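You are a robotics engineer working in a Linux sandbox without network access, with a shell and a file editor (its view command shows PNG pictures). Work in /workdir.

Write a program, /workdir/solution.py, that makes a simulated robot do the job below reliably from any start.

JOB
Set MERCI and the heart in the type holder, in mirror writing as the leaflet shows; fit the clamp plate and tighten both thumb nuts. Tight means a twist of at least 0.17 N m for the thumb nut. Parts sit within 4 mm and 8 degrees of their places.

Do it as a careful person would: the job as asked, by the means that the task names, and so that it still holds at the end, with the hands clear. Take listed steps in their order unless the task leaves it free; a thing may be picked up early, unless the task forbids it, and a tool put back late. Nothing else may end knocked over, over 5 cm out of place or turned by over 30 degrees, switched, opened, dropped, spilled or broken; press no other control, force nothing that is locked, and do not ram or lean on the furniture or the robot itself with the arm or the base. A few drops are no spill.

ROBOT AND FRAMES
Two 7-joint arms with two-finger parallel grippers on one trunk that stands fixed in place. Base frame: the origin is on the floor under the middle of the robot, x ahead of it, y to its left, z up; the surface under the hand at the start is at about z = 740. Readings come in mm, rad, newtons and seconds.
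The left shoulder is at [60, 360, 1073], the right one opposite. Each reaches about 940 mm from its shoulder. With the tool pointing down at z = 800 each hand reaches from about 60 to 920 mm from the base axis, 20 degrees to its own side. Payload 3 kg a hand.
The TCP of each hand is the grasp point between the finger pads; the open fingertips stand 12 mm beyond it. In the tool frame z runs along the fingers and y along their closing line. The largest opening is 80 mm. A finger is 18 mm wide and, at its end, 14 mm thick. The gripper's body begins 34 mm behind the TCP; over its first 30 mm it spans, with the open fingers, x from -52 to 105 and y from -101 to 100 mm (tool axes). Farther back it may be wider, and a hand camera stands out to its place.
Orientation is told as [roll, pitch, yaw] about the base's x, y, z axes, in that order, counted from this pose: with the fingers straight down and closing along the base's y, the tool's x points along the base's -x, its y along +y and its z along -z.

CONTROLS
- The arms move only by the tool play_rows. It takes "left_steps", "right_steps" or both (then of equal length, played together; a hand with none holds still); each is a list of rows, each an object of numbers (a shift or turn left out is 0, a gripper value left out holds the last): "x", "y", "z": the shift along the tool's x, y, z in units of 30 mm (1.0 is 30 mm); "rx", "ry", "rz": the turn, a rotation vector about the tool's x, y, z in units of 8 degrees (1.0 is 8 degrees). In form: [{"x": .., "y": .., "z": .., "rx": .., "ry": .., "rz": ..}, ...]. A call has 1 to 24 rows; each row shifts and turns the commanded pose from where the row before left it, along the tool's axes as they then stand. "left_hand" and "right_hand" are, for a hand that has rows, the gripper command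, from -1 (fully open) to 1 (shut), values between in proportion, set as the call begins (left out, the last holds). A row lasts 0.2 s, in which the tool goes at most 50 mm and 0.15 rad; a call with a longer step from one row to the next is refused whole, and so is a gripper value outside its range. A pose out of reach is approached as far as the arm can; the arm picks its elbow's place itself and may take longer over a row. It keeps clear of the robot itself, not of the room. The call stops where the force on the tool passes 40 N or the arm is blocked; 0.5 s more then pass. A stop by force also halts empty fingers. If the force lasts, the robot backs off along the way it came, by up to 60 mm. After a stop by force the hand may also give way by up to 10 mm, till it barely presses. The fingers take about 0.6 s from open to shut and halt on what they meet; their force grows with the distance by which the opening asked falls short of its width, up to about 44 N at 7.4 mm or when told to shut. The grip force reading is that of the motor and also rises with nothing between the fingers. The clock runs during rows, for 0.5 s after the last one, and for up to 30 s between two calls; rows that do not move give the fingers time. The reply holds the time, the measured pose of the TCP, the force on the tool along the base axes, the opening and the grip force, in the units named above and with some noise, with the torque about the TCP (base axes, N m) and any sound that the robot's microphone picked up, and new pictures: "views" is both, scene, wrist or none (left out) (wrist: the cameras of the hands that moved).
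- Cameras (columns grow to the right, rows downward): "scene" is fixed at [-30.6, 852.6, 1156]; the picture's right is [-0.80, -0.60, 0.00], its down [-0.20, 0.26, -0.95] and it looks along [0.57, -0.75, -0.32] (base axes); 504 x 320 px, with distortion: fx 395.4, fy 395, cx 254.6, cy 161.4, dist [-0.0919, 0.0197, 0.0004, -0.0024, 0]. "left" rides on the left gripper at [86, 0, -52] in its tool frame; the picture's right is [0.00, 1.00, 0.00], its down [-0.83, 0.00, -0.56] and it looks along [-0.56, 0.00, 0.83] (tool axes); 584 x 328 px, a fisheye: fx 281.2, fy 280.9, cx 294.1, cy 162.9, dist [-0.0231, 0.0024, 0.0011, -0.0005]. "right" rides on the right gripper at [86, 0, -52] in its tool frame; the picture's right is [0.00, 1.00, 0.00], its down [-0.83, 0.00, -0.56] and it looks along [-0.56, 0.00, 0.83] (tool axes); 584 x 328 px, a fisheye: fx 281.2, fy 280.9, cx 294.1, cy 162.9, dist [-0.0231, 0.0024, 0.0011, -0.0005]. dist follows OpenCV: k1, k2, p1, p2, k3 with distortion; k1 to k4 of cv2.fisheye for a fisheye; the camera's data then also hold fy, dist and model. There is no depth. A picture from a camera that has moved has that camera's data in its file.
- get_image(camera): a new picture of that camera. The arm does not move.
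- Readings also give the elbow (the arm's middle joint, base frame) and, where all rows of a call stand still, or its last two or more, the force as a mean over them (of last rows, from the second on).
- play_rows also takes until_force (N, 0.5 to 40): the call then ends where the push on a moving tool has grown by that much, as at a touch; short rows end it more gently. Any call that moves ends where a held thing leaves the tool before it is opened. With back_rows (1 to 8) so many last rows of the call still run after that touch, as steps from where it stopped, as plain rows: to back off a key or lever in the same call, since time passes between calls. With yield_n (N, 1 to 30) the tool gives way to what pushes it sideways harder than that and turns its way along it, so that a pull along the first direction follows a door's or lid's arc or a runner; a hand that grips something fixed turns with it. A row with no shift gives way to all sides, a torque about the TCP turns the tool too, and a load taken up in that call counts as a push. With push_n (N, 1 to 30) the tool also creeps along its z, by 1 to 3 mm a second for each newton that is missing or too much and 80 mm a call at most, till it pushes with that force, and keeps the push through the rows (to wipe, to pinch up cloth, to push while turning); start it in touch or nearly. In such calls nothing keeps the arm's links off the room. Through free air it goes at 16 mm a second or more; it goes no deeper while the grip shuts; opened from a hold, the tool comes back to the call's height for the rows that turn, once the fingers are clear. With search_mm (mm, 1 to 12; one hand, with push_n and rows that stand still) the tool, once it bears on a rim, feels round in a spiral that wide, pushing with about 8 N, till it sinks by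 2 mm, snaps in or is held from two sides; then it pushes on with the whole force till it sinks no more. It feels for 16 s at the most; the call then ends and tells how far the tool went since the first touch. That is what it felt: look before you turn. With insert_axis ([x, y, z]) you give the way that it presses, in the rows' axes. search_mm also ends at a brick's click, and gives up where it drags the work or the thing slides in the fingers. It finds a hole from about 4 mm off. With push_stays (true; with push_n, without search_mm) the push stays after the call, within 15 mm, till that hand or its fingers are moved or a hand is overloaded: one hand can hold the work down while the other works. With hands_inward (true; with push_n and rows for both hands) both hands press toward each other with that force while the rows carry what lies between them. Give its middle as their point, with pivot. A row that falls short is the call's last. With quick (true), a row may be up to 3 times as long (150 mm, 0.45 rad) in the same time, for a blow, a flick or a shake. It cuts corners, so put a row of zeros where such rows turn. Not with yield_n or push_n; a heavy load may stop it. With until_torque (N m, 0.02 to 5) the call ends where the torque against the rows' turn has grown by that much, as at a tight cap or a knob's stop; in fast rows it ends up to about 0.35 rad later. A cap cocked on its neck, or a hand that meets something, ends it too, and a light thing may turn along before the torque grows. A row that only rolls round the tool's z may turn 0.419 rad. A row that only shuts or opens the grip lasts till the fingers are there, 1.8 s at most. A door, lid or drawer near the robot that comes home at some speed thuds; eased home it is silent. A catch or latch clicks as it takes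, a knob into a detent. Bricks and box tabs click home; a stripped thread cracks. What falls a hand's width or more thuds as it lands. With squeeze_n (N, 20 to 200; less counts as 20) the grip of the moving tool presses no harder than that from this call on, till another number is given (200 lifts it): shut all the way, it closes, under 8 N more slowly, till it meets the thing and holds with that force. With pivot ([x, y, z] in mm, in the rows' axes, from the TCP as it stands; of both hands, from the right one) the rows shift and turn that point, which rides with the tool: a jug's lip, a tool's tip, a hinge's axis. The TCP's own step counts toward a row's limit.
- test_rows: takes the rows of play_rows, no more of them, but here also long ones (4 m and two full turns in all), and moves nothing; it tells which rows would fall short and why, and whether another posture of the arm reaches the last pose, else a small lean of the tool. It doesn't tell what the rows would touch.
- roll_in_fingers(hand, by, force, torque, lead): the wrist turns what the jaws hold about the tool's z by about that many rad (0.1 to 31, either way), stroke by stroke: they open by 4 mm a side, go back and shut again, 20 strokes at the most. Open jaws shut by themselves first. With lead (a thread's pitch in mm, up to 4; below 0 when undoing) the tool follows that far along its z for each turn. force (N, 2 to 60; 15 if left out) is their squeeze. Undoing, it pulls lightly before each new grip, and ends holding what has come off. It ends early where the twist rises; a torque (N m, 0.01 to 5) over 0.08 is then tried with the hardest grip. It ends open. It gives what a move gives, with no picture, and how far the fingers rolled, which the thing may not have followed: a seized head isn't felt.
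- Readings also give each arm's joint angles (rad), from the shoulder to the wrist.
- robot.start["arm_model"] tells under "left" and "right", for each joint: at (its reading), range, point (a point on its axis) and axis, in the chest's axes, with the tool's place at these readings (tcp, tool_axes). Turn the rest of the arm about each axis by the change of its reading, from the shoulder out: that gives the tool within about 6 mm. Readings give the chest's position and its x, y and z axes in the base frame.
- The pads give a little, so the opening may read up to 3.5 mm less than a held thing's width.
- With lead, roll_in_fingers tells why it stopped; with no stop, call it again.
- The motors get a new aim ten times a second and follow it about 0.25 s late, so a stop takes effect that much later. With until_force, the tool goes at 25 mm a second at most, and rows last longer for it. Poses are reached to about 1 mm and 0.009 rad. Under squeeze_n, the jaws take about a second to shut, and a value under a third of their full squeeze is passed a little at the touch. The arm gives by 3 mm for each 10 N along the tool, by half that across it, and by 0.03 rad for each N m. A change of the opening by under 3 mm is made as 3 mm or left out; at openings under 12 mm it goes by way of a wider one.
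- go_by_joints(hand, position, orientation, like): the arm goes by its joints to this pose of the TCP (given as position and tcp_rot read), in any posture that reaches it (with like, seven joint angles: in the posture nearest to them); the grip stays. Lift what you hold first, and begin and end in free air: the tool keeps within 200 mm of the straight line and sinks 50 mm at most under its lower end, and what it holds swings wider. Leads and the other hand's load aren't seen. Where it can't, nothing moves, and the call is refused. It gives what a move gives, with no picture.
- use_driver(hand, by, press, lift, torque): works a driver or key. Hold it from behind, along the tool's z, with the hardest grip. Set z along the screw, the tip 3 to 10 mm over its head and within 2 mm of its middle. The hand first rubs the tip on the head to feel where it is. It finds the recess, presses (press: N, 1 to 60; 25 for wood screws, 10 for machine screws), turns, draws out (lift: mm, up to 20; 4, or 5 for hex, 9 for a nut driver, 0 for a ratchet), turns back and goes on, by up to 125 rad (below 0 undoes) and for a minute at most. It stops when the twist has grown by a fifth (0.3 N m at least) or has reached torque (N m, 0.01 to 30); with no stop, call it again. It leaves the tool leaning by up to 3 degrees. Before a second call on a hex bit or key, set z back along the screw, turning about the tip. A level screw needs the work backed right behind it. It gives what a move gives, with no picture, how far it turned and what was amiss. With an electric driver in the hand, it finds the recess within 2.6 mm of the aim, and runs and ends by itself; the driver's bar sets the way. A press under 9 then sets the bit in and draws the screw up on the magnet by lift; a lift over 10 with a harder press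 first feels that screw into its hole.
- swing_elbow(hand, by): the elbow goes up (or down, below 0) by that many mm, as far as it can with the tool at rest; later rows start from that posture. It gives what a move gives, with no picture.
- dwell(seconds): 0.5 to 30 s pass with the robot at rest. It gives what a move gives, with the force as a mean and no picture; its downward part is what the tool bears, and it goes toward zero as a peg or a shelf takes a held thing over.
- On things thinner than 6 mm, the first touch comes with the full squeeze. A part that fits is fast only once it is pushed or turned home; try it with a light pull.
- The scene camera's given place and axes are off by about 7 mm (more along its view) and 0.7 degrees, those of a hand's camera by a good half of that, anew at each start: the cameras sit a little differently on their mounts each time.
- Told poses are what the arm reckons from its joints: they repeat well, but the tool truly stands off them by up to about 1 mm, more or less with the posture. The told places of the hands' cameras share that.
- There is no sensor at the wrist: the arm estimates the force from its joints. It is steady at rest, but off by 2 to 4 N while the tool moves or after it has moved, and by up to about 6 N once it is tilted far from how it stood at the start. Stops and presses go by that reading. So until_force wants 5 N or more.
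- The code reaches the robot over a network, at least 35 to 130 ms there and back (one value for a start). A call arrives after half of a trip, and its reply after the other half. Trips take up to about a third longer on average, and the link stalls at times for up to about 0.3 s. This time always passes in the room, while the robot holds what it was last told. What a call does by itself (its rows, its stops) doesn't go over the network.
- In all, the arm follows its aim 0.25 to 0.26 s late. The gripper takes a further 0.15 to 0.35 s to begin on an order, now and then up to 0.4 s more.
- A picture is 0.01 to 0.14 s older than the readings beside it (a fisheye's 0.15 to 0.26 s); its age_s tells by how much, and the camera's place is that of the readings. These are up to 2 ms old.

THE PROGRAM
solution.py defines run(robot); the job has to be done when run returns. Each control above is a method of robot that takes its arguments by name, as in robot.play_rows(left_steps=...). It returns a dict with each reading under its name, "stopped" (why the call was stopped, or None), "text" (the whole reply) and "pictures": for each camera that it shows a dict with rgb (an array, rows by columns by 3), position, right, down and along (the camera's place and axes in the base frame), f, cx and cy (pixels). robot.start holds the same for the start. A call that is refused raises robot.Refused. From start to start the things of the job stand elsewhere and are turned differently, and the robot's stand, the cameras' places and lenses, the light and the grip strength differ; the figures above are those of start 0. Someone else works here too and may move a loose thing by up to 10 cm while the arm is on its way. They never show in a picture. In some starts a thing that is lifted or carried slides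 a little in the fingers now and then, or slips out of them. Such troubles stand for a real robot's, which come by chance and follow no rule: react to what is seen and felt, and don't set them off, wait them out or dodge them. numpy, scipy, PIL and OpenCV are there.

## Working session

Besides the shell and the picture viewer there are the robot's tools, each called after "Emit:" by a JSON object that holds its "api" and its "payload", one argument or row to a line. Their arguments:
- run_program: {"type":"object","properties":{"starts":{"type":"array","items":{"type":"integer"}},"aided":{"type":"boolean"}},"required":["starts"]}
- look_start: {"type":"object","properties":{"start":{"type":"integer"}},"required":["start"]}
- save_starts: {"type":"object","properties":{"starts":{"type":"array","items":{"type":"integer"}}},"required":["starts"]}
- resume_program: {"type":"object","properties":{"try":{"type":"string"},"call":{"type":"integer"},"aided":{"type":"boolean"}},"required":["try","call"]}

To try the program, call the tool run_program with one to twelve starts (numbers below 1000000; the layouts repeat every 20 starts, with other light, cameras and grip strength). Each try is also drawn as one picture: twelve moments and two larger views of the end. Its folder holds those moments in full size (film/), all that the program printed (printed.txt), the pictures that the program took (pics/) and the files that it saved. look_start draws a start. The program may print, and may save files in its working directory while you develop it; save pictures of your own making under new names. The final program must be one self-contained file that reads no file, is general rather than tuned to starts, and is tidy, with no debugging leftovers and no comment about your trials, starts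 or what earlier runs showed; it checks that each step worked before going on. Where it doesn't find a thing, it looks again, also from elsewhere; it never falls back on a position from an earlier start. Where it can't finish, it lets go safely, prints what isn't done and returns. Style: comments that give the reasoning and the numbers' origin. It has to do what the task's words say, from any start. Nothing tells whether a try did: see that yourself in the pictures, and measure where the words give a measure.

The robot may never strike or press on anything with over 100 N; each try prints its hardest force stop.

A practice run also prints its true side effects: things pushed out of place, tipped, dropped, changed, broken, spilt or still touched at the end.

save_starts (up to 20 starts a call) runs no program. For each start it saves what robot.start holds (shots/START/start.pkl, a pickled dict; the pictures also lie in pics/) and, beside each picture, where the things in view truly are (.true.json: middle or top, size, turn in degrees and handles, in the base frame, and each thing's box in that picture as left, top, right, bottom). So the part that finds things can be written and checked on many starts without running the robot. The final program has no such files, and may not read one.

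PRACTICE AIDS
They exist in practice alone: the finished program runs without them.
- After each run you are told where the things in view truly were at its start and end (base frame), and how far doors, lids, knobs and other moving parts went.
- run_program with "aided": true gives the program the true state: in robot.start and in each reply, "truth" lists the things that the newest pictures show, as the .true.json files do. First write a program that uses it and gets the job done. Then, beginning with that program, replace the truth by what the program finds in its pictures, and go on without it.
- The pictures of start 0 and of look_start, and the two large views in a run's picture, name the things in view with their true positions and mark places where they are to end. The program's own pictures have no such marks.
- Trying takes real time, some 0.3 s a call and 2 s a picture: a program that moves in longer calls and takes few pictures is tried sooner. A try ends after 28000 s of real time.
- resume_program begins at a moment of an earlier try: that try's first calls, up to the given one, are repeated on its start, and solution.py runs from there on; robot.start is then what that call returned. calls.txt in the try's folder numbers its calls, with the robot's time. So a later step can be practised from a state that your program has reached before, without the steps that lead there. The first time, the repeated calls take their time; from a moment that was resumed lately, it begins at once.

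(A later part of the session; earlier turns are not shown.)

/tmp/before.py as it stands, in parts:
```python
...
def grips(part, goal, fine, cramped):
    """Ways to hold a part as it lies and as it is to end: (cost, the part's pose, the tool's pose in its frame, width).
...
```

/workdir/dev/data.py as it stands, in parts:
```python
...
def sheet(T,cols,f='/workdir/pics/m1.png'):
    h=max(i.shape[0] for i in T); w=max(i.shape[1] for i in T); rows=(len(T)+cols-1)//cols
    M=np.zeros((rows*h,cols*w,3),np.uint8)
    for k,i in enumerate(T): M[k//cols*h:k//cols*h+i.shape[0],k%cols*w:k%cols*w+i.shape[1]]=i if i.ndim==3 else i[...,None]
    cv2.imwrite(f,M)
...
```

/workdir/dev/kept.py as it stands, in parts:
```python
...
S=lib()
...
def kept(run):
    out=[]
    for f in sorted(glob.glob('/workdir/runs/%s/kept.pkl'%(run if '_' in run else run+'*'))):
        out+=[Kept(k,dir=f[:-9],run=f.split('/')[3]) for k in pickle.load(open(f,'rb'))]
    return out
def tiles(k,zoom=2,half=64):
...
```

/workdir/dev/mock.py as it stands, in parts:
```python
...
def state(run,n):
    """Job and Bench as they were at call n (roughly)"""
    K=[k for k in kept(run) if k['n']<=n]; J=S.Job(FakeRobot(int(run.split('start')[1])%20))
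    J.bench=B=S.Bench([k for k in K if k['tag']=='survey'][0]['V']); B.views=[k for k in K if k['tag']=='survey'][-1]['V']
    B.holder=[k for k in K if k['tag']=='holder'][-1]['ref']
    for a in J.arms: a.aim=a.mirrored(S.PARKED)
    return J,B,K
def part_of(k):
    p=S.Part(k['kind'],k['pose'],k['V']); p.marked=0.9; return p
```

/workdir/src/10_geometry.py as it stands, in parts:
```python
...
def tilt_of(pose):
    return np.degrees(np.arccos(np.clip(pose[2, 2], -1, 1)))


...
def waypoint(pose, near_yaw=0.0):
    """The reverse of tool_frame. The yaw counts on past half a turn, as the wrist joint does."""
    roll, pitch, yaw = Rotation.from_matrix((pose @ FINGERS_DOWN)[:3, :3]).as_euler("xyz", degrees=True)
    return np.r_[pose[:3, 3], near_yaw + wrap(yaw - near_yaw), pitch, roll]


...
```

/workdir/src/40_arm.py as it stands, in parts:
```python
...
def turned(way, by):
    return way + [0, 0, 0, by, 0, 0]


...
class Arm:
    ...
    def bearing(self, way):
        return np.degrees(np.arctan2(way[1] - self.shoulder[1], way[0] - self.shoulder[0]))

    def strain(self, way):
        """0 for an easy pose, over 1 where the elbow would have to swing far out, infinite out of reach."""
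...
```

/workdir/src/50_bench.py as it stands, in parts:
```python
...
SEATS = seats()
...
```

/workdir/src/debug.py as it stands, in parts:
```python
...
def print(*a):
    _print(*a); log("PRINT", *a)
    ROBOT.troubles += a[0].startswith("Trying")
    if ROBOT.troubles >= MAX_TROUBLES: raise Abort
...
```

Emit:
{"api": "run_program", "payload": {
  "starts": [66,67,68,69,70,71,72],
  "aided": true
}}

```text
start 66: the program ran to its end; ended at 1629 s after 649 calls; force stops 0; side effects: none; picture: runs/038_start66/film.png
truly, at the start (base frame, mm): type holder middle [412.0, -98.0, 757.0], turned -108.0 degrees; heart stamp middle [409.0, 118.0, 760.0], turned -112.0 degrees; letter i stamp middle [299.0, 159.0, 754.0], turned 60.0 degrees; letter c stamp middle [335.0, 89.0, 754.0], turned 18.0 degrees; letter r stamp middle [491.0, 227.0, 760.0], turned 101.0 degrees; letter e stamp middle [583.0, -11.0, 754.0], turned 120.0 degrees; letter m stamp middle [554.0, 299.0, 754.0], turned 119.0 degrees; clamp plate middle [513.0, -375.0, 756.0], turned -67.0 degrees; thumb nut middle [355.0, -280.0, 746.0], turned 128.0 degrees; thumb nut middle [562.0, -240.0, 746.0], turned 1.0 degrees; leaflet middle [740.0, -149.0, 873.0], turned -84.0 degrees; letter l stamp middle [486.0, 109.0, 760.0], turned -90.0 degrees; letter a stamp middle [424.0, 161.0, 760.0], turned -90.0 degrees; type board middle [455.0, 135.0, 743.0], turned -90.0 degrees; clamp rest middle [485.0, -387.0, 747.0], turned -67.0 degrees; small flower middle [434.0, 477.0, 758.0], turned -22.0 degrees
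truly, at the end (base frame, mm): type holder middle [410.0, -104.0, 757.0], turned -108.0 degrees; heart stamp middle [373.0, -54.0, 766.0], turned -108.0 degrees; letter i stamp middle [369.0, -70.0, 766.0], turned 72.0 degrees; letter c stamp middle [364.0, -82.0, 766.0], turned -108.0 degrees; letter r stamp middle [360.0, -96.0, 766.0], turned -108.0 degrees; letter e stamp middle [356.0, -109.0, 766.0], turned -108.0 degrees; letter m stamp middle [351.0, -124.0, 766.0], turned -108.0 degrees; clamp plate middle [362.0, -89.0, 762.0], turned -108.0 degrees; thumb nut middle [383.0, -23.0, 770.0], turned 117.0 degrees; thumb nut middle [341.0, -153.0, 770.0], turned -104.0 degrees; small flower middle [367.0, 575.0, 758.0], turned -90.0 degrees; small bead middle [428.0, -683.0, 754.0], turned -90.0 degrees; small bead middle [428.0, -629.0, 754.0], turned -90.0 degrees; end knob middle [428.0, -737.0, 755.0], turned -90.0 degrees; small bead middle [482.0, -683.0, 754.0], turned -90.0 degrees; new bead middle [428.0, -791.0, 757.0], turned -90.0 degrees
Trying to set the stamp C: the left arm was stopped in row 4 (left hand): the held thing left the tool; the commanded pose is now the measured one.
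Done: the type is set and clamped.

start 67: the program ran to its end; ended at 597 s after 341 calls; force stops 0; side effects: wj nut is still touched; picture: runs/038_start67/film.png
truly, at the start (base frame, mm): type holder middle [316.0, -73.0, 757.0], turned -86.0 degrees; heart stamp middle [517.0, 184.0, 754.0], turned 6.0 degrees; letter i stamp middle [441.0, 305.0, 745.0], turned 141.0 degrees; letter c stamp middle [465.0, 55.0, 754.0], turned 103.0 degrees; letter r stamp middle [481.0, -115.0, 754.0], turned 81.0 degrees; letter e stamp middle [276.0, 131.0, 760.0], turned -140.0 degrees; letter m stamp middle [492.0, 123.0, 754.0], turned -63.0 degrees; clamp plate middle [372.0, -304.0, 756.0], turned -69.0 degrees; thumb nut middle [524.0, -258.0, 746.0], turned -52.0 degrees; thumb nut middle [286.0, -348.0, 750.0], turned 100.0 degrees; leaflet middle [686.0, -111.0, 873.0], turned -94.0 degrees; letter l stamp middle [365.0, 189.0, 760.0], turned -101.0 degrees; twine reel middle [810.0, 300.0, 770.0], turned -20.0 degrees; type board middle [340.0, 221.0, 743.0], turned -101.0 degrees; letter a stamp middle [314.0, 252.0, 760.0], turned -101.0 degrees; clamp rest middle [344.0, -315.0, 747.0], turned -69.0 degrees
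truly, at the end (base frame, mm): type holder middle [317.0, -76.0, 757.0], turned -85.0 degrees; heart stamp middle [264.0, -44.0, 766.0], turned -85.0 degrees; letter i stamp middle [265.0, -61.0, 766.0], turned -85.0 degrees; letter c stamp middle [266.0, -74.0, 766.0], turned -85.0 degrees; letter r stamp middle [267.0, -89.0, 766.0], turned -85.0 degrees; letter e stamp middle [268.0, -102.0, 766.0], turned -85.0 degrees; letter m stamp middle [269.0, -117.0, 766.0], turned -85.0 degrees; clamp plate middle [266.0, -80.0, 762.0], turned 95.0 degrees; thumb nut middle [524.0, -258.0, 746.0], turned -52.0 degrees; thumb nut middle [284.0, -338.0, 799.0], turned 103.0 degrees; clamp rest middle [344.0, -315.0, 747.0], turned -69.0 degrees; small bead middle [378.0, -579.0, 754.0], turned -90.0 degrees; spacer bead middle [432.0, -579.0, 750.0], turned -90.0 degrees; small bead middle [378.0, -633.0, 754.0], turned -90.0 degrees; small bead middle [432.0, -633.0, 754.0], turned -90.0 degrees; bead peg board middle [405.0, -660.0, 747.0], turned -90.0 degrees
Trying to put thumb nut 1 on its stud: the left arm did not get where it was sent.
Trying to put thumb nut 1 on its stud: the left arm did not get where it was sent.
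Trying to put thumb nut 1 on its stud: the left arm did not get where it was sent.
Trying to put thumb nut 1 on its stud: the left arm did not get where it was sent.
Trying to put thumb nut 1 on its stud: the left arm did not get where it was sent.
Trying to put thumb nut 1 on its stud: the left arm did not get where it was sent.
Trying to put thumb nut 1 on its stud: the left arm did not get where it was sent.
Trying to put thumb nut 1 on its stud: the left arm did not get where it was sent.
Trying to put thumb nut 1 on its stud: the left arm did not get where it was sent.
Trying to put thumb nut 1 on its stud: the left arm did not get where it was sent.
Clearing the hands: the left arm did not get where it was sent.
Clearing the hands: the left arm did not get where it was sent.
Clearing the hands: the left arm did not get where it was sent.
Not done: put thumb nut 1 on its stud; put thumb nut 2 on its stud; tighten thumb nut 1; tighten thumb nut 2.

start 68: the program ran to its end; ended at 1596 s after 587 calls; force stops 0; side effects: none; picture: runs/038_start68/film.png
truly, at the start (base frame, mm): type holder middle [486.0, -122.0, 757.0], turned 78.0 degrees; heart stamp middle [407.0, 131.0, 754.0], turned -68.0 degrees; letter i stamp middle [461.0, 128.0, 754.0], turned 86.0 degrees; letter c stamp middle [659.0, 61.0, 754.0], turned -33.0 degrees; letter r stamp middle [632.0, -44.0, 754.0], turned -152.0 degrees; letter e stamp middle [430.0, 181.0, 754.0], turned -5.0 degrees; letter m stamp middle [664.0, 123.0, 754.0], turned -103.0 degrees; clamp plate middle [650.0, -346.0, 756.0], turned -87.0 degrees; thumb nut middle [505.0, -297.0, 746.0], turned 174.0 degrees; thumb nut middle [572.0, -419.0, 751.0], turned 106.0 degrees; letter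 l stamp middle [586.0, 109.0, 760.0], turned -90.0 degrees; letter a stamp middle [524.0, 161.0, 760.0], turned -90.0 degrees; type board middle [555.0, 135.0, 743.0], turned -90.0 degrees; clamp rest middle [620.0, -348.0, 747.0], turned -87.0 degrees; leaflet middle [847.0, -67.0, 873.0], turned -102.0 degrees; small flower middle [467.0, 443.0, 758.0], turned -56.0 degrees
truly, at the end (base frame, mm): type holder middle [488.0, -122.0, 757.0], turned 76.0 degrees; heart stamp middle [529.0, -168.0, 766.0], turned 77.0 degrees; letter i stamp middle [533.0, -153.0, 766.0], turned 77.0 degrees; letter c stamp middle [536.0, -140.0, 766.0], turned 76.0 degrees; letter r stamp middle [539.0, -125.0, 766.0], turned 76.0 degrees; letter e stamp middle [543.0, -112.0, 766.0], turned 76.0 degrees; letter m stamp middle [546.0, -97.0, 766.0], turned 76.0 degrees; clamp plate middle [537.0, -134.0, 762.0], turned -104.0 degrees; thumb nut middle [522.0, -200.0, 770.0], turned 168.0 degrees; thumb nut middle [553.0, -67.0, 770.0], turned -16.0 degrees; small flower middle [467.0, 575.0, 758.0], turned -90.0 degrees; small bead middle [528.0, -683.0, 754.0], turned -90.0 degrees; small bead middle [528.0, -629.0, 754.0], turned -90.0 degrees; end knob middle [528.0, -737.0, 755.0], turned -90.0 degrees; small flower middle [467.0, 509.0, 758.0], turned -73.0 degrees; new bead middle [528.0, -791.0, 757.0], turned -90.0 degrees
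Done: the type is set and clamped.

start 69: the program ran to its end; ended at 1583 s after 608 calls; force stops 0; side effects: none; picture: runs/038_start69/film.png
truly, at the start (base frame, mm): type holder middle [485.0, 63.0, 757.0], turned -176.0 degrees; heart stamp middle [614.0, 191.0, 754.0], turned -3.0 degrees; letter i stamp middle [375.0, 267.0, 754.0], turned 3.0 degrees; letter c stamp middle [532.0, 284.0, 760.0], turned -146.0 degrees; letter r stamp middle [380.0, 396.0, 754.0], turned -149.0 degrees; letter e stamp middle [455.0, 415.0, 760.0], turned -77.0 degrees; letter m stamp middle [597.0, 413.0, 754.0], turned -75.0 degrees; clamp plate middle [525.0, -137.0, 756.0], turned -93.0 degrees; thumb nut middle [405.0, -282.0, 746.0], turned -103.0 degrees; thumb nut middle [623.0, -168.0, 746.0], turned -172.0 degrees; letter a stamp middle [467.0, 366.0, 760.0], turned -88.0 degrees; letter l stamp middle [530.0, 316.0, 760.0], turned -88.0 degrees; type board middle [498.0, 341.0, 743.0], turned -88.0 degrees; small flower middle [418.0, 643.0, 758.0], turned -56.0 degrees; small flower middle [484.0, 676.0, 758.0], turned -22.0 degrees; clamp rest middle [495.0, -136.0, 747.0], turned -93.0 degrees
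truly, at the end (base frame, mm): type holder middle [485.0, 61.0, 757.0], turned -177.0 degrees; heart stamp middle [519.0, 113.0, 766.0], turned -177.0 degrees; letter i stamp middle [503.0, 112.0, 766.0], turned 3.0 degrees; letter c stamp middle [490.0, 111.0, 766.0], turned -177.0 degrees; letter r stamp middle [474.0, 111.0, 766.0], turned -177.0 degrees; letter e stamp middle [461.0, 110.0, 766.0], turned -177.0 degrees; letter m stamp middle [445.0, 109.0, 766.0], turned -177.0 degrees; clamp plate middle [483.0, 111.0, 762.0], turned -178.0 degrees; thumb nut middle [550.0, 114.0, 770.0], turned -123.0 degrees; keychain bar middle [515.0, -720.0, 814.0], turned -90.0 degrees; new bead middle [478.0, -591.0, 757.0], turned -90.0 degrees; end knob middle [478.0, -537.0, 755.0], turned -90.0 degrees; large bead middle [532.0, -591.0, 757.0], turned -90.0 degrees; cracked bead middle [532.0, -537.0, 757.0], turned -90.0 degrees; small bead middle [478.0, -483.0, 754.0], turned -90.0 degrees; bead peg board middle [505.0, -510.0, 747.0], turned -90.0 degrees
Done: the type is set and clamped.

start 70: the program ran to its end; ended at 1798 s after 767 calls; force stops 0; side effects: none; picture: runs/038_start70/film.png
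truly, at the start (base frame, mm): type holder middle [424.0, 84.0, 757.0], turned -162.0 degrees; heart stamp middle [565.0, 393.0, 754.0], turned 73.0 degrees; letter i stamp middle [395.0, 211.0, 754.0], turned -43.0 degrees; letter c stamp middle [518.0, 220.0, 754.0], turned -30.0 degrees; letter r stamp middle [301.0, 355.0, 754.0], turned 80.0 degrees; letter e stamp middle [494.0, 306.0, 754.0], turned 79.0 degrees; letter m stamp middle [283.0, 258.0, 754.0], turned 48.0 degrees; clamp plate middle [412.0, -131.0, 756.0], turned -94.0 degrees; thumb nut middle [511.0, -81.0, 746.0], turned -180.0 degrees; thumb nut middle [252.0, -229.0, 746.0], turned -43.0 degrees; letter a stamp middle [374.0, 361.0, 760.0], turned -90.0 degrees; letter l stamp middle [436.0, 309.0, 760.0], turned -90.0 degrees; type board middle [405.0, 335.0, 743.0], turned -90.0 degrees; leaflet middle [716.0, 91.0, 873.0], turned -110.0 degrees; clamp rest middle [383.0, -129.0, 747.0], turned -94.0 degrees; small flower middle [318.0, 643.0, 758.0], turned -56.0 degrees
truly, at the end (base frame, mm): type holder middle [422.0, 83.0, 757.0], turned -161.0 degrees; heart stamp middle [439.0, 142.0, 766.0], turned -161.0 degrees; letter i stamp middle [424.0, 136.0, 766.0], turned 19.0 degrees; letter c stamp middle [412.0, 132.0, 766.0], turned -161.0 degrees; letter r stamp middle [398.0, 127.0, 766.0], turned -161.0 degrees; letter e stamp middle [385.0, 123.0, 766.0], turned -161.0 degrees; letter m stamp middle [370.0, 118.0, 766.0], turned -161.0 degrees; clamp plate middle [406.0, 130.0, 762.0], turned -161.0 degrees; thumb nut middle [341.0, 108.0, 770.0], turned 22.0 degrees; thumb nut middle [470.0, 153.0, 770.0], turned -50.0 degrees; keychain bar middle [415.0, -720.0, 814.0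], turned -90.0 degrees; small flower middle [318.0, 643.0, 758.0], turned -56.0 degrees; small flower middle [384.0, 677.0, 758.0], turned -22.0 degrees; small flower middle [318.0, 709.0, 758.0], turned -73.0 degrees; new bead middle [378.0, -591.0, 757.0], turned -90.0 degrees; small flower middle [384.0, 742.0, 758.0], turned -39.0 degrees
Trying to set the stamp M: the fingers met something on their way to the M.
Trying to set the stamp C: the C has slid in the fingers.
Trying to put thumb nut 1 on its stud: the left arm was stopped in row 6 (left hand): the held thing left the tool; the commanded pose is now the measured one.
Done: the type is set and clamped.

start 71: the program ran to its end; ended at 1548 s after 589 calls; force stops 0; side effects: none; picture: runs/038_start71/film.png
truly, at the start (base frame, mm): type holder middle [559.0, 84.0, 757.0], turned 12.0 degrees; heart stamp middle [387.0, 122.0, 754.0], turned -39.0 degrees; letter i stamp middle [360.0, -11.0, 754.0], turned -54.0 degrees; letter c stamp middle [584.0, 336.0, 754.0], turned 89.0 degrees; letter r stamp middle [386.0, 320.0, 754.0], turned 37.0 degrees; letter e stamp middle [467.0, 282.0, 760.0], turned 172.0 degrees; letter m stamp middle [641.0, 408.0, 754.0], turned 166.0 degrees; clamp plate middle [593.0, -164.0, 756.0], turned -86.0 degrees; thumb nut middle [412.0, -42.0, 746.0], turned 142.0 degrees; thumb nut middle [552.0, -266.0, 750.0], turned 90.0 degrees; letter a stamp middle [455.0, 331.0, 760.0], turned -87.0 degrees; letter l stamp middle [520.0, 282.0, 760.0], turned -87.0 degrees; type board middle [487.0, 307.0, 743.0], turned -87.0 degrees; small flower middle [417.0, 643.0, 758.0], turned -56.0 degrees; clamp rest middle [563.0, -166.0, 747.0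], turned -86.0 degrees; small flower middle [484.0, 677.0, 758.0], turned -22.0 degrees
truly, at the end (base frame, mm): type holder middle [563.0, 82.0, 757.0], turned 11.0 degrees; heart stamp middle [537.0, 26.0, 766.0], turned 11.0 degrees; letter i stamp middle [553.0, 29.0, 766.0], turned 11.0 degrees; letter c stamp middle [566.0, 31.0, 766.0], turned 11.0 degrees; letter r stamp middle [581.0, 34.0, 766.0], turned 11.0 degrees; letter e stamp middle [594.0, 37.0, 766.0], turned 11.0 degrees; letter m stamp middle [609.0, 40.0, 766.0], turned 11.0 degrees; clamp plate middle [573.0, 33.0, 762.0], turned -169.0 degrees; thumb nut middle [505.0, 20.0, 770.0], turned 109.0 degrees; thumb nut middle [639.0, 45.0, 770.0], turned -85.0 degrees; keychain bar middle [515.0, -720.0, 814.0], turned -90.0 degrees; small flower middle [484.0, 677.0, 758.0], turned -22.0 degrees; small peg board middle [450.0, 710.0, 750.0], turned -90.0 degrees; new bead middle [478.0, -591.0, 757.0], turned -90.0 degrees; end knob middle [478.0, -537.0, 755.0], turned -90.0 degrees; large bead middle [532.0, -591.0, 757.0], turned -90.0 degrees
Done: the type is set and clamped.

start 72: the program ran to its end; ended at 1133 s after 706 calls; force stops 0; side effects: none; picture: runs/038_start72/film.png
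truly, at the start (base frame, mm): type holder middle [332.0, 72.0, 757.0], turned 93.0 degrees; heart stamp middle [390.0, 432.0, 754.0], turned -30.0 degrees; letter i stamp middle [298.0, 269.0, 754.0], turned -37.0 degrees; letter c stamp middle [555.0, 238.0, 754.0], turned -112.0 degrees; letter r stamp middle [453.0, 41.0, 754.0], turned -8.0 degrees; letter e stamp middle [384.0, 479.0, 754.0], turned -156.0 degrees; letter m stamp middle [247.0, -71.0, 754.0], turned 126.0 degrees; clamp plate middle [434.0, -133.0, 756.0], turned -85.0 degrees; thumb nut middle [271.0, -213.0, 746.0], turned -8.0 degrees; thumb nut middle [521.0, -242.0, 746.0], turned 161.0 degrees; leaflet middle [685.0, -66.0, 873.0], turned -96.0 degrees; clamp rest middle [404.0, -136.0, 747.0], turned -85.0 degrees; letter l stamp middle [436.0, 259.0, 760.0], turned -90.0 degrees; letter a stamp middle [374.0, 311.0, 760.0], turned -90.0 degrees; type board middle [405.0, 285.0, 743.0], turned -90.0 degrees; spacer bead middle [432.0, -479.0, 750.0], turned -90.0 degrees
truly, at the end (base frame, mm): type holder middle [332.0, 73.0, 757.0], turned 93.0 degrees; heart stamp middle [385.0, 41.0, 766.0], turned 93.0 degrees; letter i stamp middle [384.0, 57.0, 766.0], turned -87.0 degrees; letter c stamp middle [383.0, 70.0, 766.0], turned 93.0 degrees; letter r stamp middle [383.0, 85.0, 766.0], turned 93.0 degrees; letter e stamp middle [381.0, 98.0, 766.0], turned 93.0 degrees; letter m stamp middle [380.0, 114.0, 766.0], turned 93.0 degrees; clamp plate middle [429.0, -17.0, 759.0], turned -87.0 degrees; thumb nut middle [271.0, -213.0, 746.0], turned -8.0 degrees; thumb nut middle [521.0, -242.0, 746.0], turned 161.0 degrees; keychain bar middle [415.0, -770.0, 814.0], turned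 -90.0 degrees; small flower middle [317.0, 659.0, 758.0], turned -73.0 degrees; new bead middle [378.0, -641.0, 757.0], turned -90.0 degrees; small flower middle [384.0, 627.0, 758.0], turned -22.0 degrees; small flower middle [317.0, 593.0, 758.0], turned -56.0 degrees; large bead middle [432.0, -641.0, 757.0], turned -90.0 degrees
Trying to set the stamp E: the left arm was stopped in row 4 (left hand): the held thing left the tool; the commanded pose is now the measured one.
Trying to fit the clamp plate: the left arm was stopped in row 7 (left hand): the held thing left the tool; the commanded pose is now the measured one.
Trying to fit the clamp plate: no hand can take the plate.
Trying to fit the clamp plate: no hand can take the plate.
Trying to fit the clamp plate: no hand can take the plate.
Trying to fit the clamp plate: no hand can take the plate.
Trying to fit the clamp plate: no hand can take the plate.
Trying to fit the clamp plate: no hand can take the plate.
Trying to fit the clamp plate: no hand can take the plate.
Trying to fit the clamp plate: no hand can take the plate.
Trying to fit the clamp plate: no hand can take the plate.
Not done: fit the clamp plate; put thumb nut 1 on its stud; put thumb nut 2 on its stud; tighten thumb nut 1; tighten thumb nut 2.
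```

```bash
cd /workdir/runs; for s in 66 68 69 70 71; do echo "== $s"; grep -E "NUT|RECHECK|STEP tighten" 038_start$s/log.txt | awk '{ if ($3=="STEP"||$3=="RECHECK") printf "\n%s %s%s: ", $3,$(NF-1),$NF; else { match($0,/NUT \[[-0-9.]*\]/); v=substr($0,RSTART+5,RLENGTH-8); printf "%s%s ", v, ($5=="True"?"*":"") } }'; echo; done; echo; awk '/STEP put thumb nut 1/{f=1} f{print}' 038_start67/log.txt | cut -c1-230 | head -24
```

```text
== 66

STEP nut1: -86* -98 -100 -102 -103 -104* 
STEP nut2: 156* 123 122 120 120 119* 
RECHECK nut1: -103 -104 -104 -104 
RECHECK nut2: 119 118 118 117 
== 68

STEP nut1: 14* -4 -8* -12 -15 -15* 
STEP nut2: -131* -167 -177 171 171 171* 
RECHECK nut1: -15 -16 -16 -16* 
RECHECK nut2: 170 169 169 168 
== 69

STEP nut1: 99* 81* 78* 75 73 72* 
STEP nut2: -54* -96 -118 -120 -121 -121* 
RECHECK nut1: 71 71 71 71* 
RECHECK nut2: -121 -122* -123* -123* 
== 70

STEP nut1: 45* 28* 26 24 23 22* 
STEP nut2: -13* -44 -45 -47 -48 -48* 
RECHECK nut1: 22 22 22 22 
RECHECK nut2: -48 -49 -49 -50 
== 71

STEP nut1: -59* -81* -82* -83* -84* -85* 
STEP nut2: 172* 127 121* 115 111* 112* 
RECHECK nut1: -84 -85 -85 -85* 
RECHECK nut2: 112 111 110 109* 

 257   479 STEP put thumb nut 1 on its stud
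 257   479 plan nut {'fine': True} left [282.8 -348.6 757.5 -171.2 26.8 -3.0] [271.3 -147.9 784.5 -105.5 -0.0 -0.0] [0.0 0.0 13.5]
 259   485 swing right [339.9 -670.3 1119.7 -20.0 0.0 0.0] [170.9 -222.0 1346.9] [21.8 -317.7 1394.5]
 260   487 unwind right [339.9 -670.3 1119.7 -20.0 0.0 0.0] [-10.7 -4.4 2.1 23.9 0.9 11.9 -5.7]
 265   498 miss None [1.3 10.5 2.2 2.1 -0.3 -0.1] [285.5 -310.0 817.8 -163.5 25.7 -2.9] [45.2 59.2 44.7 81.0 -66.6 75.0 -52.3]
 265   498 PRINT Trying to put thumb nut 1 on its stud: the left arm did not get where it was sent.
 269   505 unwind left [340.9 670.0 1119.8 19.9 0.0 0.0] [-9.8 -4.3 1.4 23.8 0.6 11.9 -5.4]
 300   545 find holder 0.84 0.74 [265.5 -79.3 740.0] -85.37
 300   545 in place M 0.00 0.94 [-0.6 -0.2 0.0 0.0 0.0 -0.8]
 300   545 in place E 0.00 0.91 [-0.8 0.1 0.0 0.0 0.0 0.0]
 300   545 in place R 0.00 0.92 [-1.0 -0.1 0.0 0.0 0.0 -0.8]
 300   545 in place C 0.00 0.92 [-1.3 0.1 0.0 -0.0 -0.0 0.8]
 300   545 in place I 0.00 0.92 [-1.2 0.1 -0.0 0.0 0.0 0.0]
 300   545 in place heart 0.00 0.96 [0.3 0.1 0.0 -0.0 -0.0 -0.0]
 300   545 in place plate 0.83 0.00 [0.0 -0.3 -0.0 -0.0 0.0 -0.0]
 300   545 in place nut 1 0.19 0.00 [-0.3 -0.2 -0.8 0.0 -0.0 -0.0]
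 300   545 in place nut 2 0.22 0.00 [-0.1 0.2 -0.7 -0.0 -0.0 0.0]
 300   545 STEP put thumb nut 1 on its stud
 300   545 plan nut {'fine': True} left [282.8 -348.6 757.5 -171.2 26.8 -3.0] [271.0 -147.6 784.5 -105.4 0.0 -0.0] [0.0 0.0 13.5]
 302   555 swing right [340.2 -669.9 1120.1 -19.9 0.0 -0.0] [208.0 -208.1 1321.0] [21.5 -317.6 1394.5]
 303   556 unwind right [340.2 -669.9 1120.1 -19.9 0.0 -0.0] [-13.7 -4.9 4.7 23.8 2.2 12.1 -6.8]
 306   560    test: left_ left hand would fall short: row 4 (row 4: the arm would meet the other arm; short by 56.0 mm and 0.175 rad; another posture of the arm reaches the last pose)
 307   560    test: left_ left hand would fall short: row 4 (row 4: the arm would meet the other arm; short by 56.0 mm and 0.175 rad; another posture of the arm reaches the last pose)
 308   560    test: left_ left hand would fall short: row 4, 5 (row 4: the arm would meet the other arm; short by 94.0 mm and 0.367 rad; another posture of the arm reaches the last pose)
```

```bash
cd /workdir/runs && awk '/STEP fit the clamp/{f=1} f{print}' 038_start72/log.txt | grep -v "in place" | cut -c1-200 | head -24; cd ../dev; python3 - <<'EOF'
from kept import *
K=[k for k in kept('038_start72') if k['tag']=='plate']
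print([k['n'] for k in K])
sheet(tiles(K[1]),2)
EOF
```

```text
 273   471 STEP fit the clamp plate
 273   471 plan plate {'fine': True} left [433.7 -133.1 767.0 -85.4 -0.0 -0.0] [383.0 76.0 772.5 -86.8 0.0 -0.0] [0.0 0.0 13.0]
 277   479 last look plate True 0.80 0.00 0.00 [-0.9 0.2 -0.0 0.0 0.0 0.1]
 280   485 grip 39.50 40.00 [0.0 -0.3 0.3 -0.1 -0.1 -0.3]
 282   487 hold plate 0.91 [0.5 -0.0 -0.1 0.0 -0.2 -0.0] 39.50
 284   489    stopped: play_rows stopped in row 7 (left hand): the held thing left the tool; the commanded pose is now the measured one
 284   489 miss stopped in row 7 (left hand): the held thing left the tool; the commanded pose is now the measured one [0.2 -65.3 -1.8 0.4 -0.1 -0.0] [433.0 78.6 809.2 -86.8 0.2 0.0] [22.0 23.4 18.7 1
 284   489 PRINT Trying to fit the clamp plate: the left arm was stopped in row 7 (left hand): the held thing left the tool; the commanded pose is now the measured one.
 318   531 find holder 0.69 0.78 [383.0 75.6 740.0] 93.12
 322   544 plate 0.89 0.65 [429.2 -17.9 756.4] [429.4 -18.3 754.0] 9.82
 322   544 STEP fit the clamp plate
 322   544 PRINT Trying to fit the clamp plate: no hand can take the plate.
 325   551 swing right [339.9 -669.9 1120.0 -20.0 -0.1 0.0] [-104.1 -484.1 1326.9] [21.6 -317.2 1394.6]
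 356   588 find holder 0.71 0.77 [383.1 76.0 740.0] 93.58
 360   601 plate 0.89 0.66 [429.3 -17.5 756.6] [429.5 -17.8 754.0] 9.73
 360   601 STEP fit the clamp plate
 360   601 PRINT Trying to fit the clamp plate: no hand can take the plate.
 393   643 find holder 0.76 0.73 [382.8 75.7 740.0] 93.10
 397   655 plate 0.88 0.64 [429.5 -17.8 756.2] [429.6 -18.1 754.0] 9.69
 399   658 neighbour L True 0.73 0.93 0.81 [-0.2 0.4 0.0]
 403   667 neighbour A True 0.87 0.95 0.96 [0.4 0.4 0.0]
 407   673 neighbour nut True 0.97 0.86 1.00 [0.7 -0.5 0.0]
 409   676 neighbour nut True 0.93 0.95 0.80 [0.0 -0.6 0.0]
 409   676 STEP fit the clamp plate
[38, 322, 360, 397, 446, 495, 544, 593, 642, 691]
```

View /workdir/pics/m1.png

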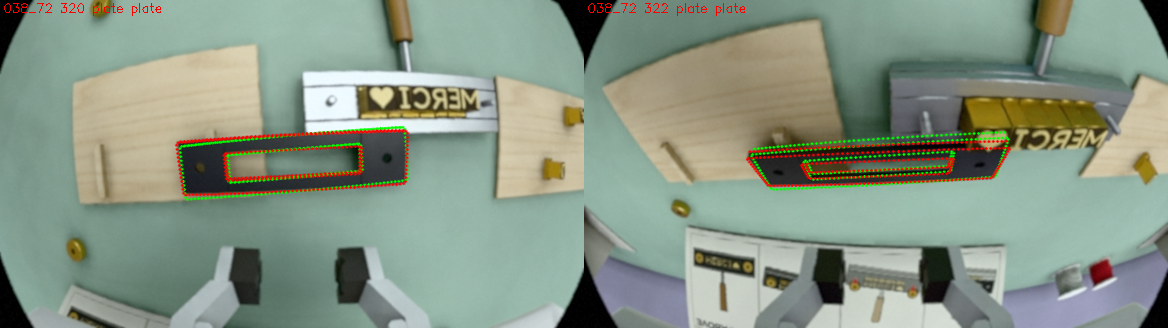

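```bash
cd /workdir/runs && awk '/STEP put thumb nut 1/{f=1} f{print}' 038_start67/log.txt | grep -v -E "in place|test:" | cut -c1-200 | sed -n 11,34p; cat ../dev/mock.py; cat ../dev/t50.py | head -40
```

```text
 302   555 swing right [340.2 -669.9 1120.1 -19.9 0.0 -0.0] [208.0 -208.1 1321.0] [21.5 -317.6 1394.5]
 303   556 unwind right [340.2 -669.9 1120.1 -19.9 0.0 -0.0] [-13.7 -4.9 4.7 23.8 2.2 12.1 -6.8]
 311   570 last look nut True 0.93 0.76 0.85 [0.3 -0.3 0.2 0.0 0.0 0.0]
 314   575 grip 23.90 24.00 [0.6 0.0 -0.7 0.1 0.0 -0.1]
 316   578 hold nut 0.73 [1.5 0.0 0.1 -0.0 0.0 0.0] 23.90
 319   580 miss None [40.1 -186.7 -2.2 -61.8 25.0 -2.6] [240.7 -151.3 808.8 -105.4 -0.0 -0.0] [62.3 57.7 22.5 72.7 -50.1 64.9 -63.8]
 319   580 PRINT Trying to put thumb nut 1 on its stud: the left arm did not get where it was sent.
 321   581 miss None [0.1 0.0 -7.4 0.0 0.0 0.0] [280.8 -338.0 814.0 -167.2 25.0 -2.6] [62.3 57.7 22.5 72.7 -50.1 64.9 -63.8]
 321   581 PRINT Trying to put thumb nut 1 on its stud: the left arm did not get where it was sent.
 323   583 miss None [-0.1 0.0 -7.4 0.0 0.0 0.0] [280.9 -338.0 814.0 -167.2 25.0 -2.6] [62.3 57.7 22.5 72.7 -50.1 64.9 -63.8]
 323   583 PRINT Trying to put thumb nut 1 on its stud: the left arm did not get where it was sent.
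 325   584 miss None [0.1 0.0 -7.4 0.0 0.0 0.0] [280.8 -338.0 814.0 -167.2 25.0 -2.6] [62.3 57.7 22.5 72.7 -50.1 64.9 -63.8]
 325   584 PRINT Trying to put thumb nut 1 on its stud: the left arm did not get where it was sent.
 327   586 miss None [-0.1 0.0 -7.4 0.0 0.0 0.0] [280.9 -338.0 814.0 -167.2 25.0 -2.6] [62.3 57.7 22.5 72.7 -50.1 64.9 -63.8]
 327   586 PRINT Trying to put thumb nut 1 on its stud: the left arm did not get where it was sent.
 329   587 miss None [0.1 0.0 -7.4 0.0 0.0 0.0] [280.8 -338.0 814.0 -167.2 25.0 -2.6] [62.3 57.7 22.5 72.7 -50.1 64.9 -63.8]
 329   587 PRINT Trying to put thumb nut 1 on its stud: the left arm did not get where it was sent.
 331   589 miss None [-0.1 0.0 -7.4 0.0 0.0 0.0] [280.9 -338.0 814.0 -167.2 25.0 -2.6] [62.3 57.7 22.5 72.7 -50.1 64.9 -63.8]
 331   589 PRINT Trying to put thumb nut 1 on its stud: the left arm did not get where it was sent.
 333   590 miss None [0.1 0.0 -7.4 0.0 0.0 0.0] [280.8 -338.0 814.0 -167.2 25.0 -2.6] [62.3 57.7 22.5 72.7 -50.1 64.9 -63.8]
 333   590 PRINT Trying to put thumb nut 1 on its stud: the left arm did not get where it was sent.
 335   592 miss None [-0.1 0.0 -7.4 0.0 0.0 0.0] [280.9 -338.0 814.0 -167.2 25.0 -2.6] [62.3 57.7 22.5 72.7 -50.1 64.9 -63.8]
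 335   592 PRINT Trying to put thumb nut 1 on its stud: the left arm did not get where it was sent.
 337   594 miss None [0.0 0.0 -7.4 0.0 0.0 0.0] [280.8 -338.0 814.0 -167.2 25.0 -2.6] [62.3 57.7 22.5 72.7 -50.1 64.9 -63.8]
from kept import *
import time
np.set_printoptions(suppress=True,precision=1,linewidth=200)
class FakeRobot:
    def __init__(s,n): s.start=pickle.load(open('/workdir/shots/%d/start.pkl'%n,'rb'))
def job_of(run,which=0):
    K=kept(run); J=S.Job(FakeRobot(int(run.split('start')[1])%20))
    V=[k for k in K if k['tag']=='survey'][which]['V']; J.bench=S.Bench(V); J.bench.holder=[k for k in K if k['tag']=='holder'][0]['ref']
    for a in J.arms: a.aim=a.mirrored(S.PARKED)
    return J,K
def lying(kind,rest,place,yaw):
    pose=S.rested(kind,S.frame((0,0,750),yaw)@rest); p=S.Part(kind,pose); p.pose=S.frame((place[0]-p.centre[0],place[1]-p.centre[1],740-p.bottom))@pose; return p
def state(run,n):
    """Job and Bench as they were at call n (roughly)"""
    K=[k for k in kept(run) if k['n']<=n]; J=S.Job(FakeRobot(int(run.split('start')[1])%20))
    J.bench=B=S.Bench([k for k in K if k['tag']=='survey'][0]['V']); B.views=[k for k in K if k['tag']=='survey'][-1]['V']
    B.holder=[k for k in K if k['tag']=='holder'][-1]['ref']
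    for a in J.arms: a.aim=a.mirrored(S.PARKED)
    return J,B,K
def part_of(k):
    p=S.Part(k['kind'],k['pose'],k['V']); p.marked=0.9; return p
# re-recognise kept examine cases against the truth: t50.py out.pkl part nparts [runs]
from mock import *
def boxes(k):
    out=[]
    for l,h,p in k['boxes']:
        size=np.array(h)-np.array(l)
        out.append((S.Steel if abs(size[2]-6.6)<0.01 or size[0]>170 else S.Box)(*np.c_[l,h],p))
    return out
def truth_near(k,c):
    T=[t for v in k['V'] for t in (v.truth or []) if ('stamp' in t['name'] or 'nut' in t['name'])]
    T=[t for t in T if np.hypot(*(np.array(t['centre'])-c)[:2])<16]
    return min(T,key=lambda t:np.linalg.norm(t['centre']-c)) if T else None
def case(k,V,holder):
    spot=k['ref'][:3,3]; nb=boxes(k); t0=time.time()
    p=S.recognise(V,spot,nb); B=S.Bench.__new__(S.Bench); B.holder=holder
    f=p.settle(B.levels(p.centre),nb)
    return p,f,time.time()-t0
if __name__=='__main__':
  rows=[]; i=0
  for run in sys.argv[4:]:
    for k in kept(run):
        if k['tag']=='holder': holder=k['ref']
        if k['tag']!='examine': continue
        i+=1
        if i%int(sys.argv[3])!=int(sys.argv[2]): continue
        V=k['V']; k['V']=V; p,f,dt=case(k,V,holder); t=truth_near(k,k['ref'][:3,3]); old=S.Part(k['kind'],k['pose']); del k['V']
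        rows.append(dict(run=k['run'],n=k['n'],nv=len(V),kind=p.kind,f=f,lik=p.likeness,mk=p.marked,c=p.centre,tilt=S.tilt_of(p.pose),t=t,dt=dt,old=(old.kind,old.centre,S.tilt_of(old.pose))))
  pickle.dump(rows,open(sys.argv[1],'wb'))
```

```bash
cd /workdir/dev && grep -E "^ +3(0[4-9]|1[0-9]) " ../runs/038_start67/log.txt | grep test | cut -c1-200; sed -n '316,321p' ../runs/038_start67/calls.txt; python3 - <<'EOF'
from mock import *
J,B,K=state('038_start67',300)
m=J.arms[0].robot.start['arm_model']['left']; print(np.degrees(m['range']).round())
k=[k for k in K if k['tag']=='examine' and k['kind']=='nut' and S.tilt_of(k['pose'])>10][-1]
p=part_of(k); print(p.centre,S.tilt_of(p.pose),p.pose[:3,2])
sheet(tiles(k,3),4)
for arm in J.arms:
    rows=[]
    for cost,pose,grip,width in S.grips(p,B.holder@S.SEATS['nut 1'],True,False):
        w=S.waypoint(pose@grip)
        for by in (-360,0,360):
            way=S.turned(w,by)
            if abs(way[3]-arm.bearing(way))<260 and arm.strain(way)<np.inf: rows.append((round(cost+2*arm.strain(way),2),round(arm.strain(way),2),way))
    print(arm.side,len(rows)); 
    for r in sorted(rows,key=lambda r:r[0])[:5]: print(r)
EOF
```

```text
 306   560    test: left_ left hand would fall short: row 4 (row 4: the arm would meet the other arm; short by 56.0 mm and 0.175 rad; another posture of the arm reaches the last pose)
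 307   560    test: left_ left hand would fall short: row 4 (row 4: the arm would meet the other arm; short by 56.0 mm and 0.175 rad; another posture of the arm reaches the last pose)
 308   560    test: left_ left hand would fall short: row 4, 5 (row 4: the arm would meet the other arm; short by 94.0 mm and 0.367 rad; another posture of the arm reaches the last pose)
316 577.8 s play_rows
317 577.9 s test_rows
318 578.7 s play_rows
319 579.5 s play_rows
320 580.3 s play_rows
321 581.1 s play_rows
[[-164.  164.]
 [ -99.   99.]
 [-164.  164.]
 [   6.  174.]
 [-164.  164.]
 [ -33.  179.]
 [-209.  119.]]
[ 286.3 -347.7  750.3] 26.923507484175406 [-0.4 -0.1  0.9]
left 70
(np.float64(5.26), np.float64(1.66), array([ 282.8, -348.6,  757.5, -171.2,   26.8,   -3. ]))
(np.float64(5.28), np.float64(1.65), array([ 284.1, -348. ,  758.1, -154.4,   26.6,    4.6]))
(np.float64(5.54), np.float64(1.51), array([ 280.8, -349.5,  757.5, -155.2,   16.6,    4.3]))
(np.float64(5.63), np.float64(1.59), array([ 285.4, -345.8,  761.3, -137.9,   24.4,   11.7]))
(np.float64(5.69), np.float64(1.66), array([ 284.7, -349.2,  760.5,   -7.8,  -25. ,   10.3]))
right 10
(np.float64(10.9), np.float64(3.92), array([ 281.1, -348.7,  758.8,   -4.2,   -5.3,    9.3]))
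(np.float64(10.9), np.float64(3.92), array([ 281.1, -348.7,  758.8,  175.8,    5.3,   -9.3]))
(np.float64(11.08), np.float64(4.05), array([ 281.1, -349. ,  758.8,    9.9,   -6.8,    2.7]))
(np.float64(11.08), np.float64(4.05), array([ 281.1, -349. ,  758.8,  189.9,    6.8,   -2.7]))
(np.float64(11.21), np.float64(3.84), array([ 282.6, -349.6,  761.1,  162. ,    2.3,  -15.4]))
```

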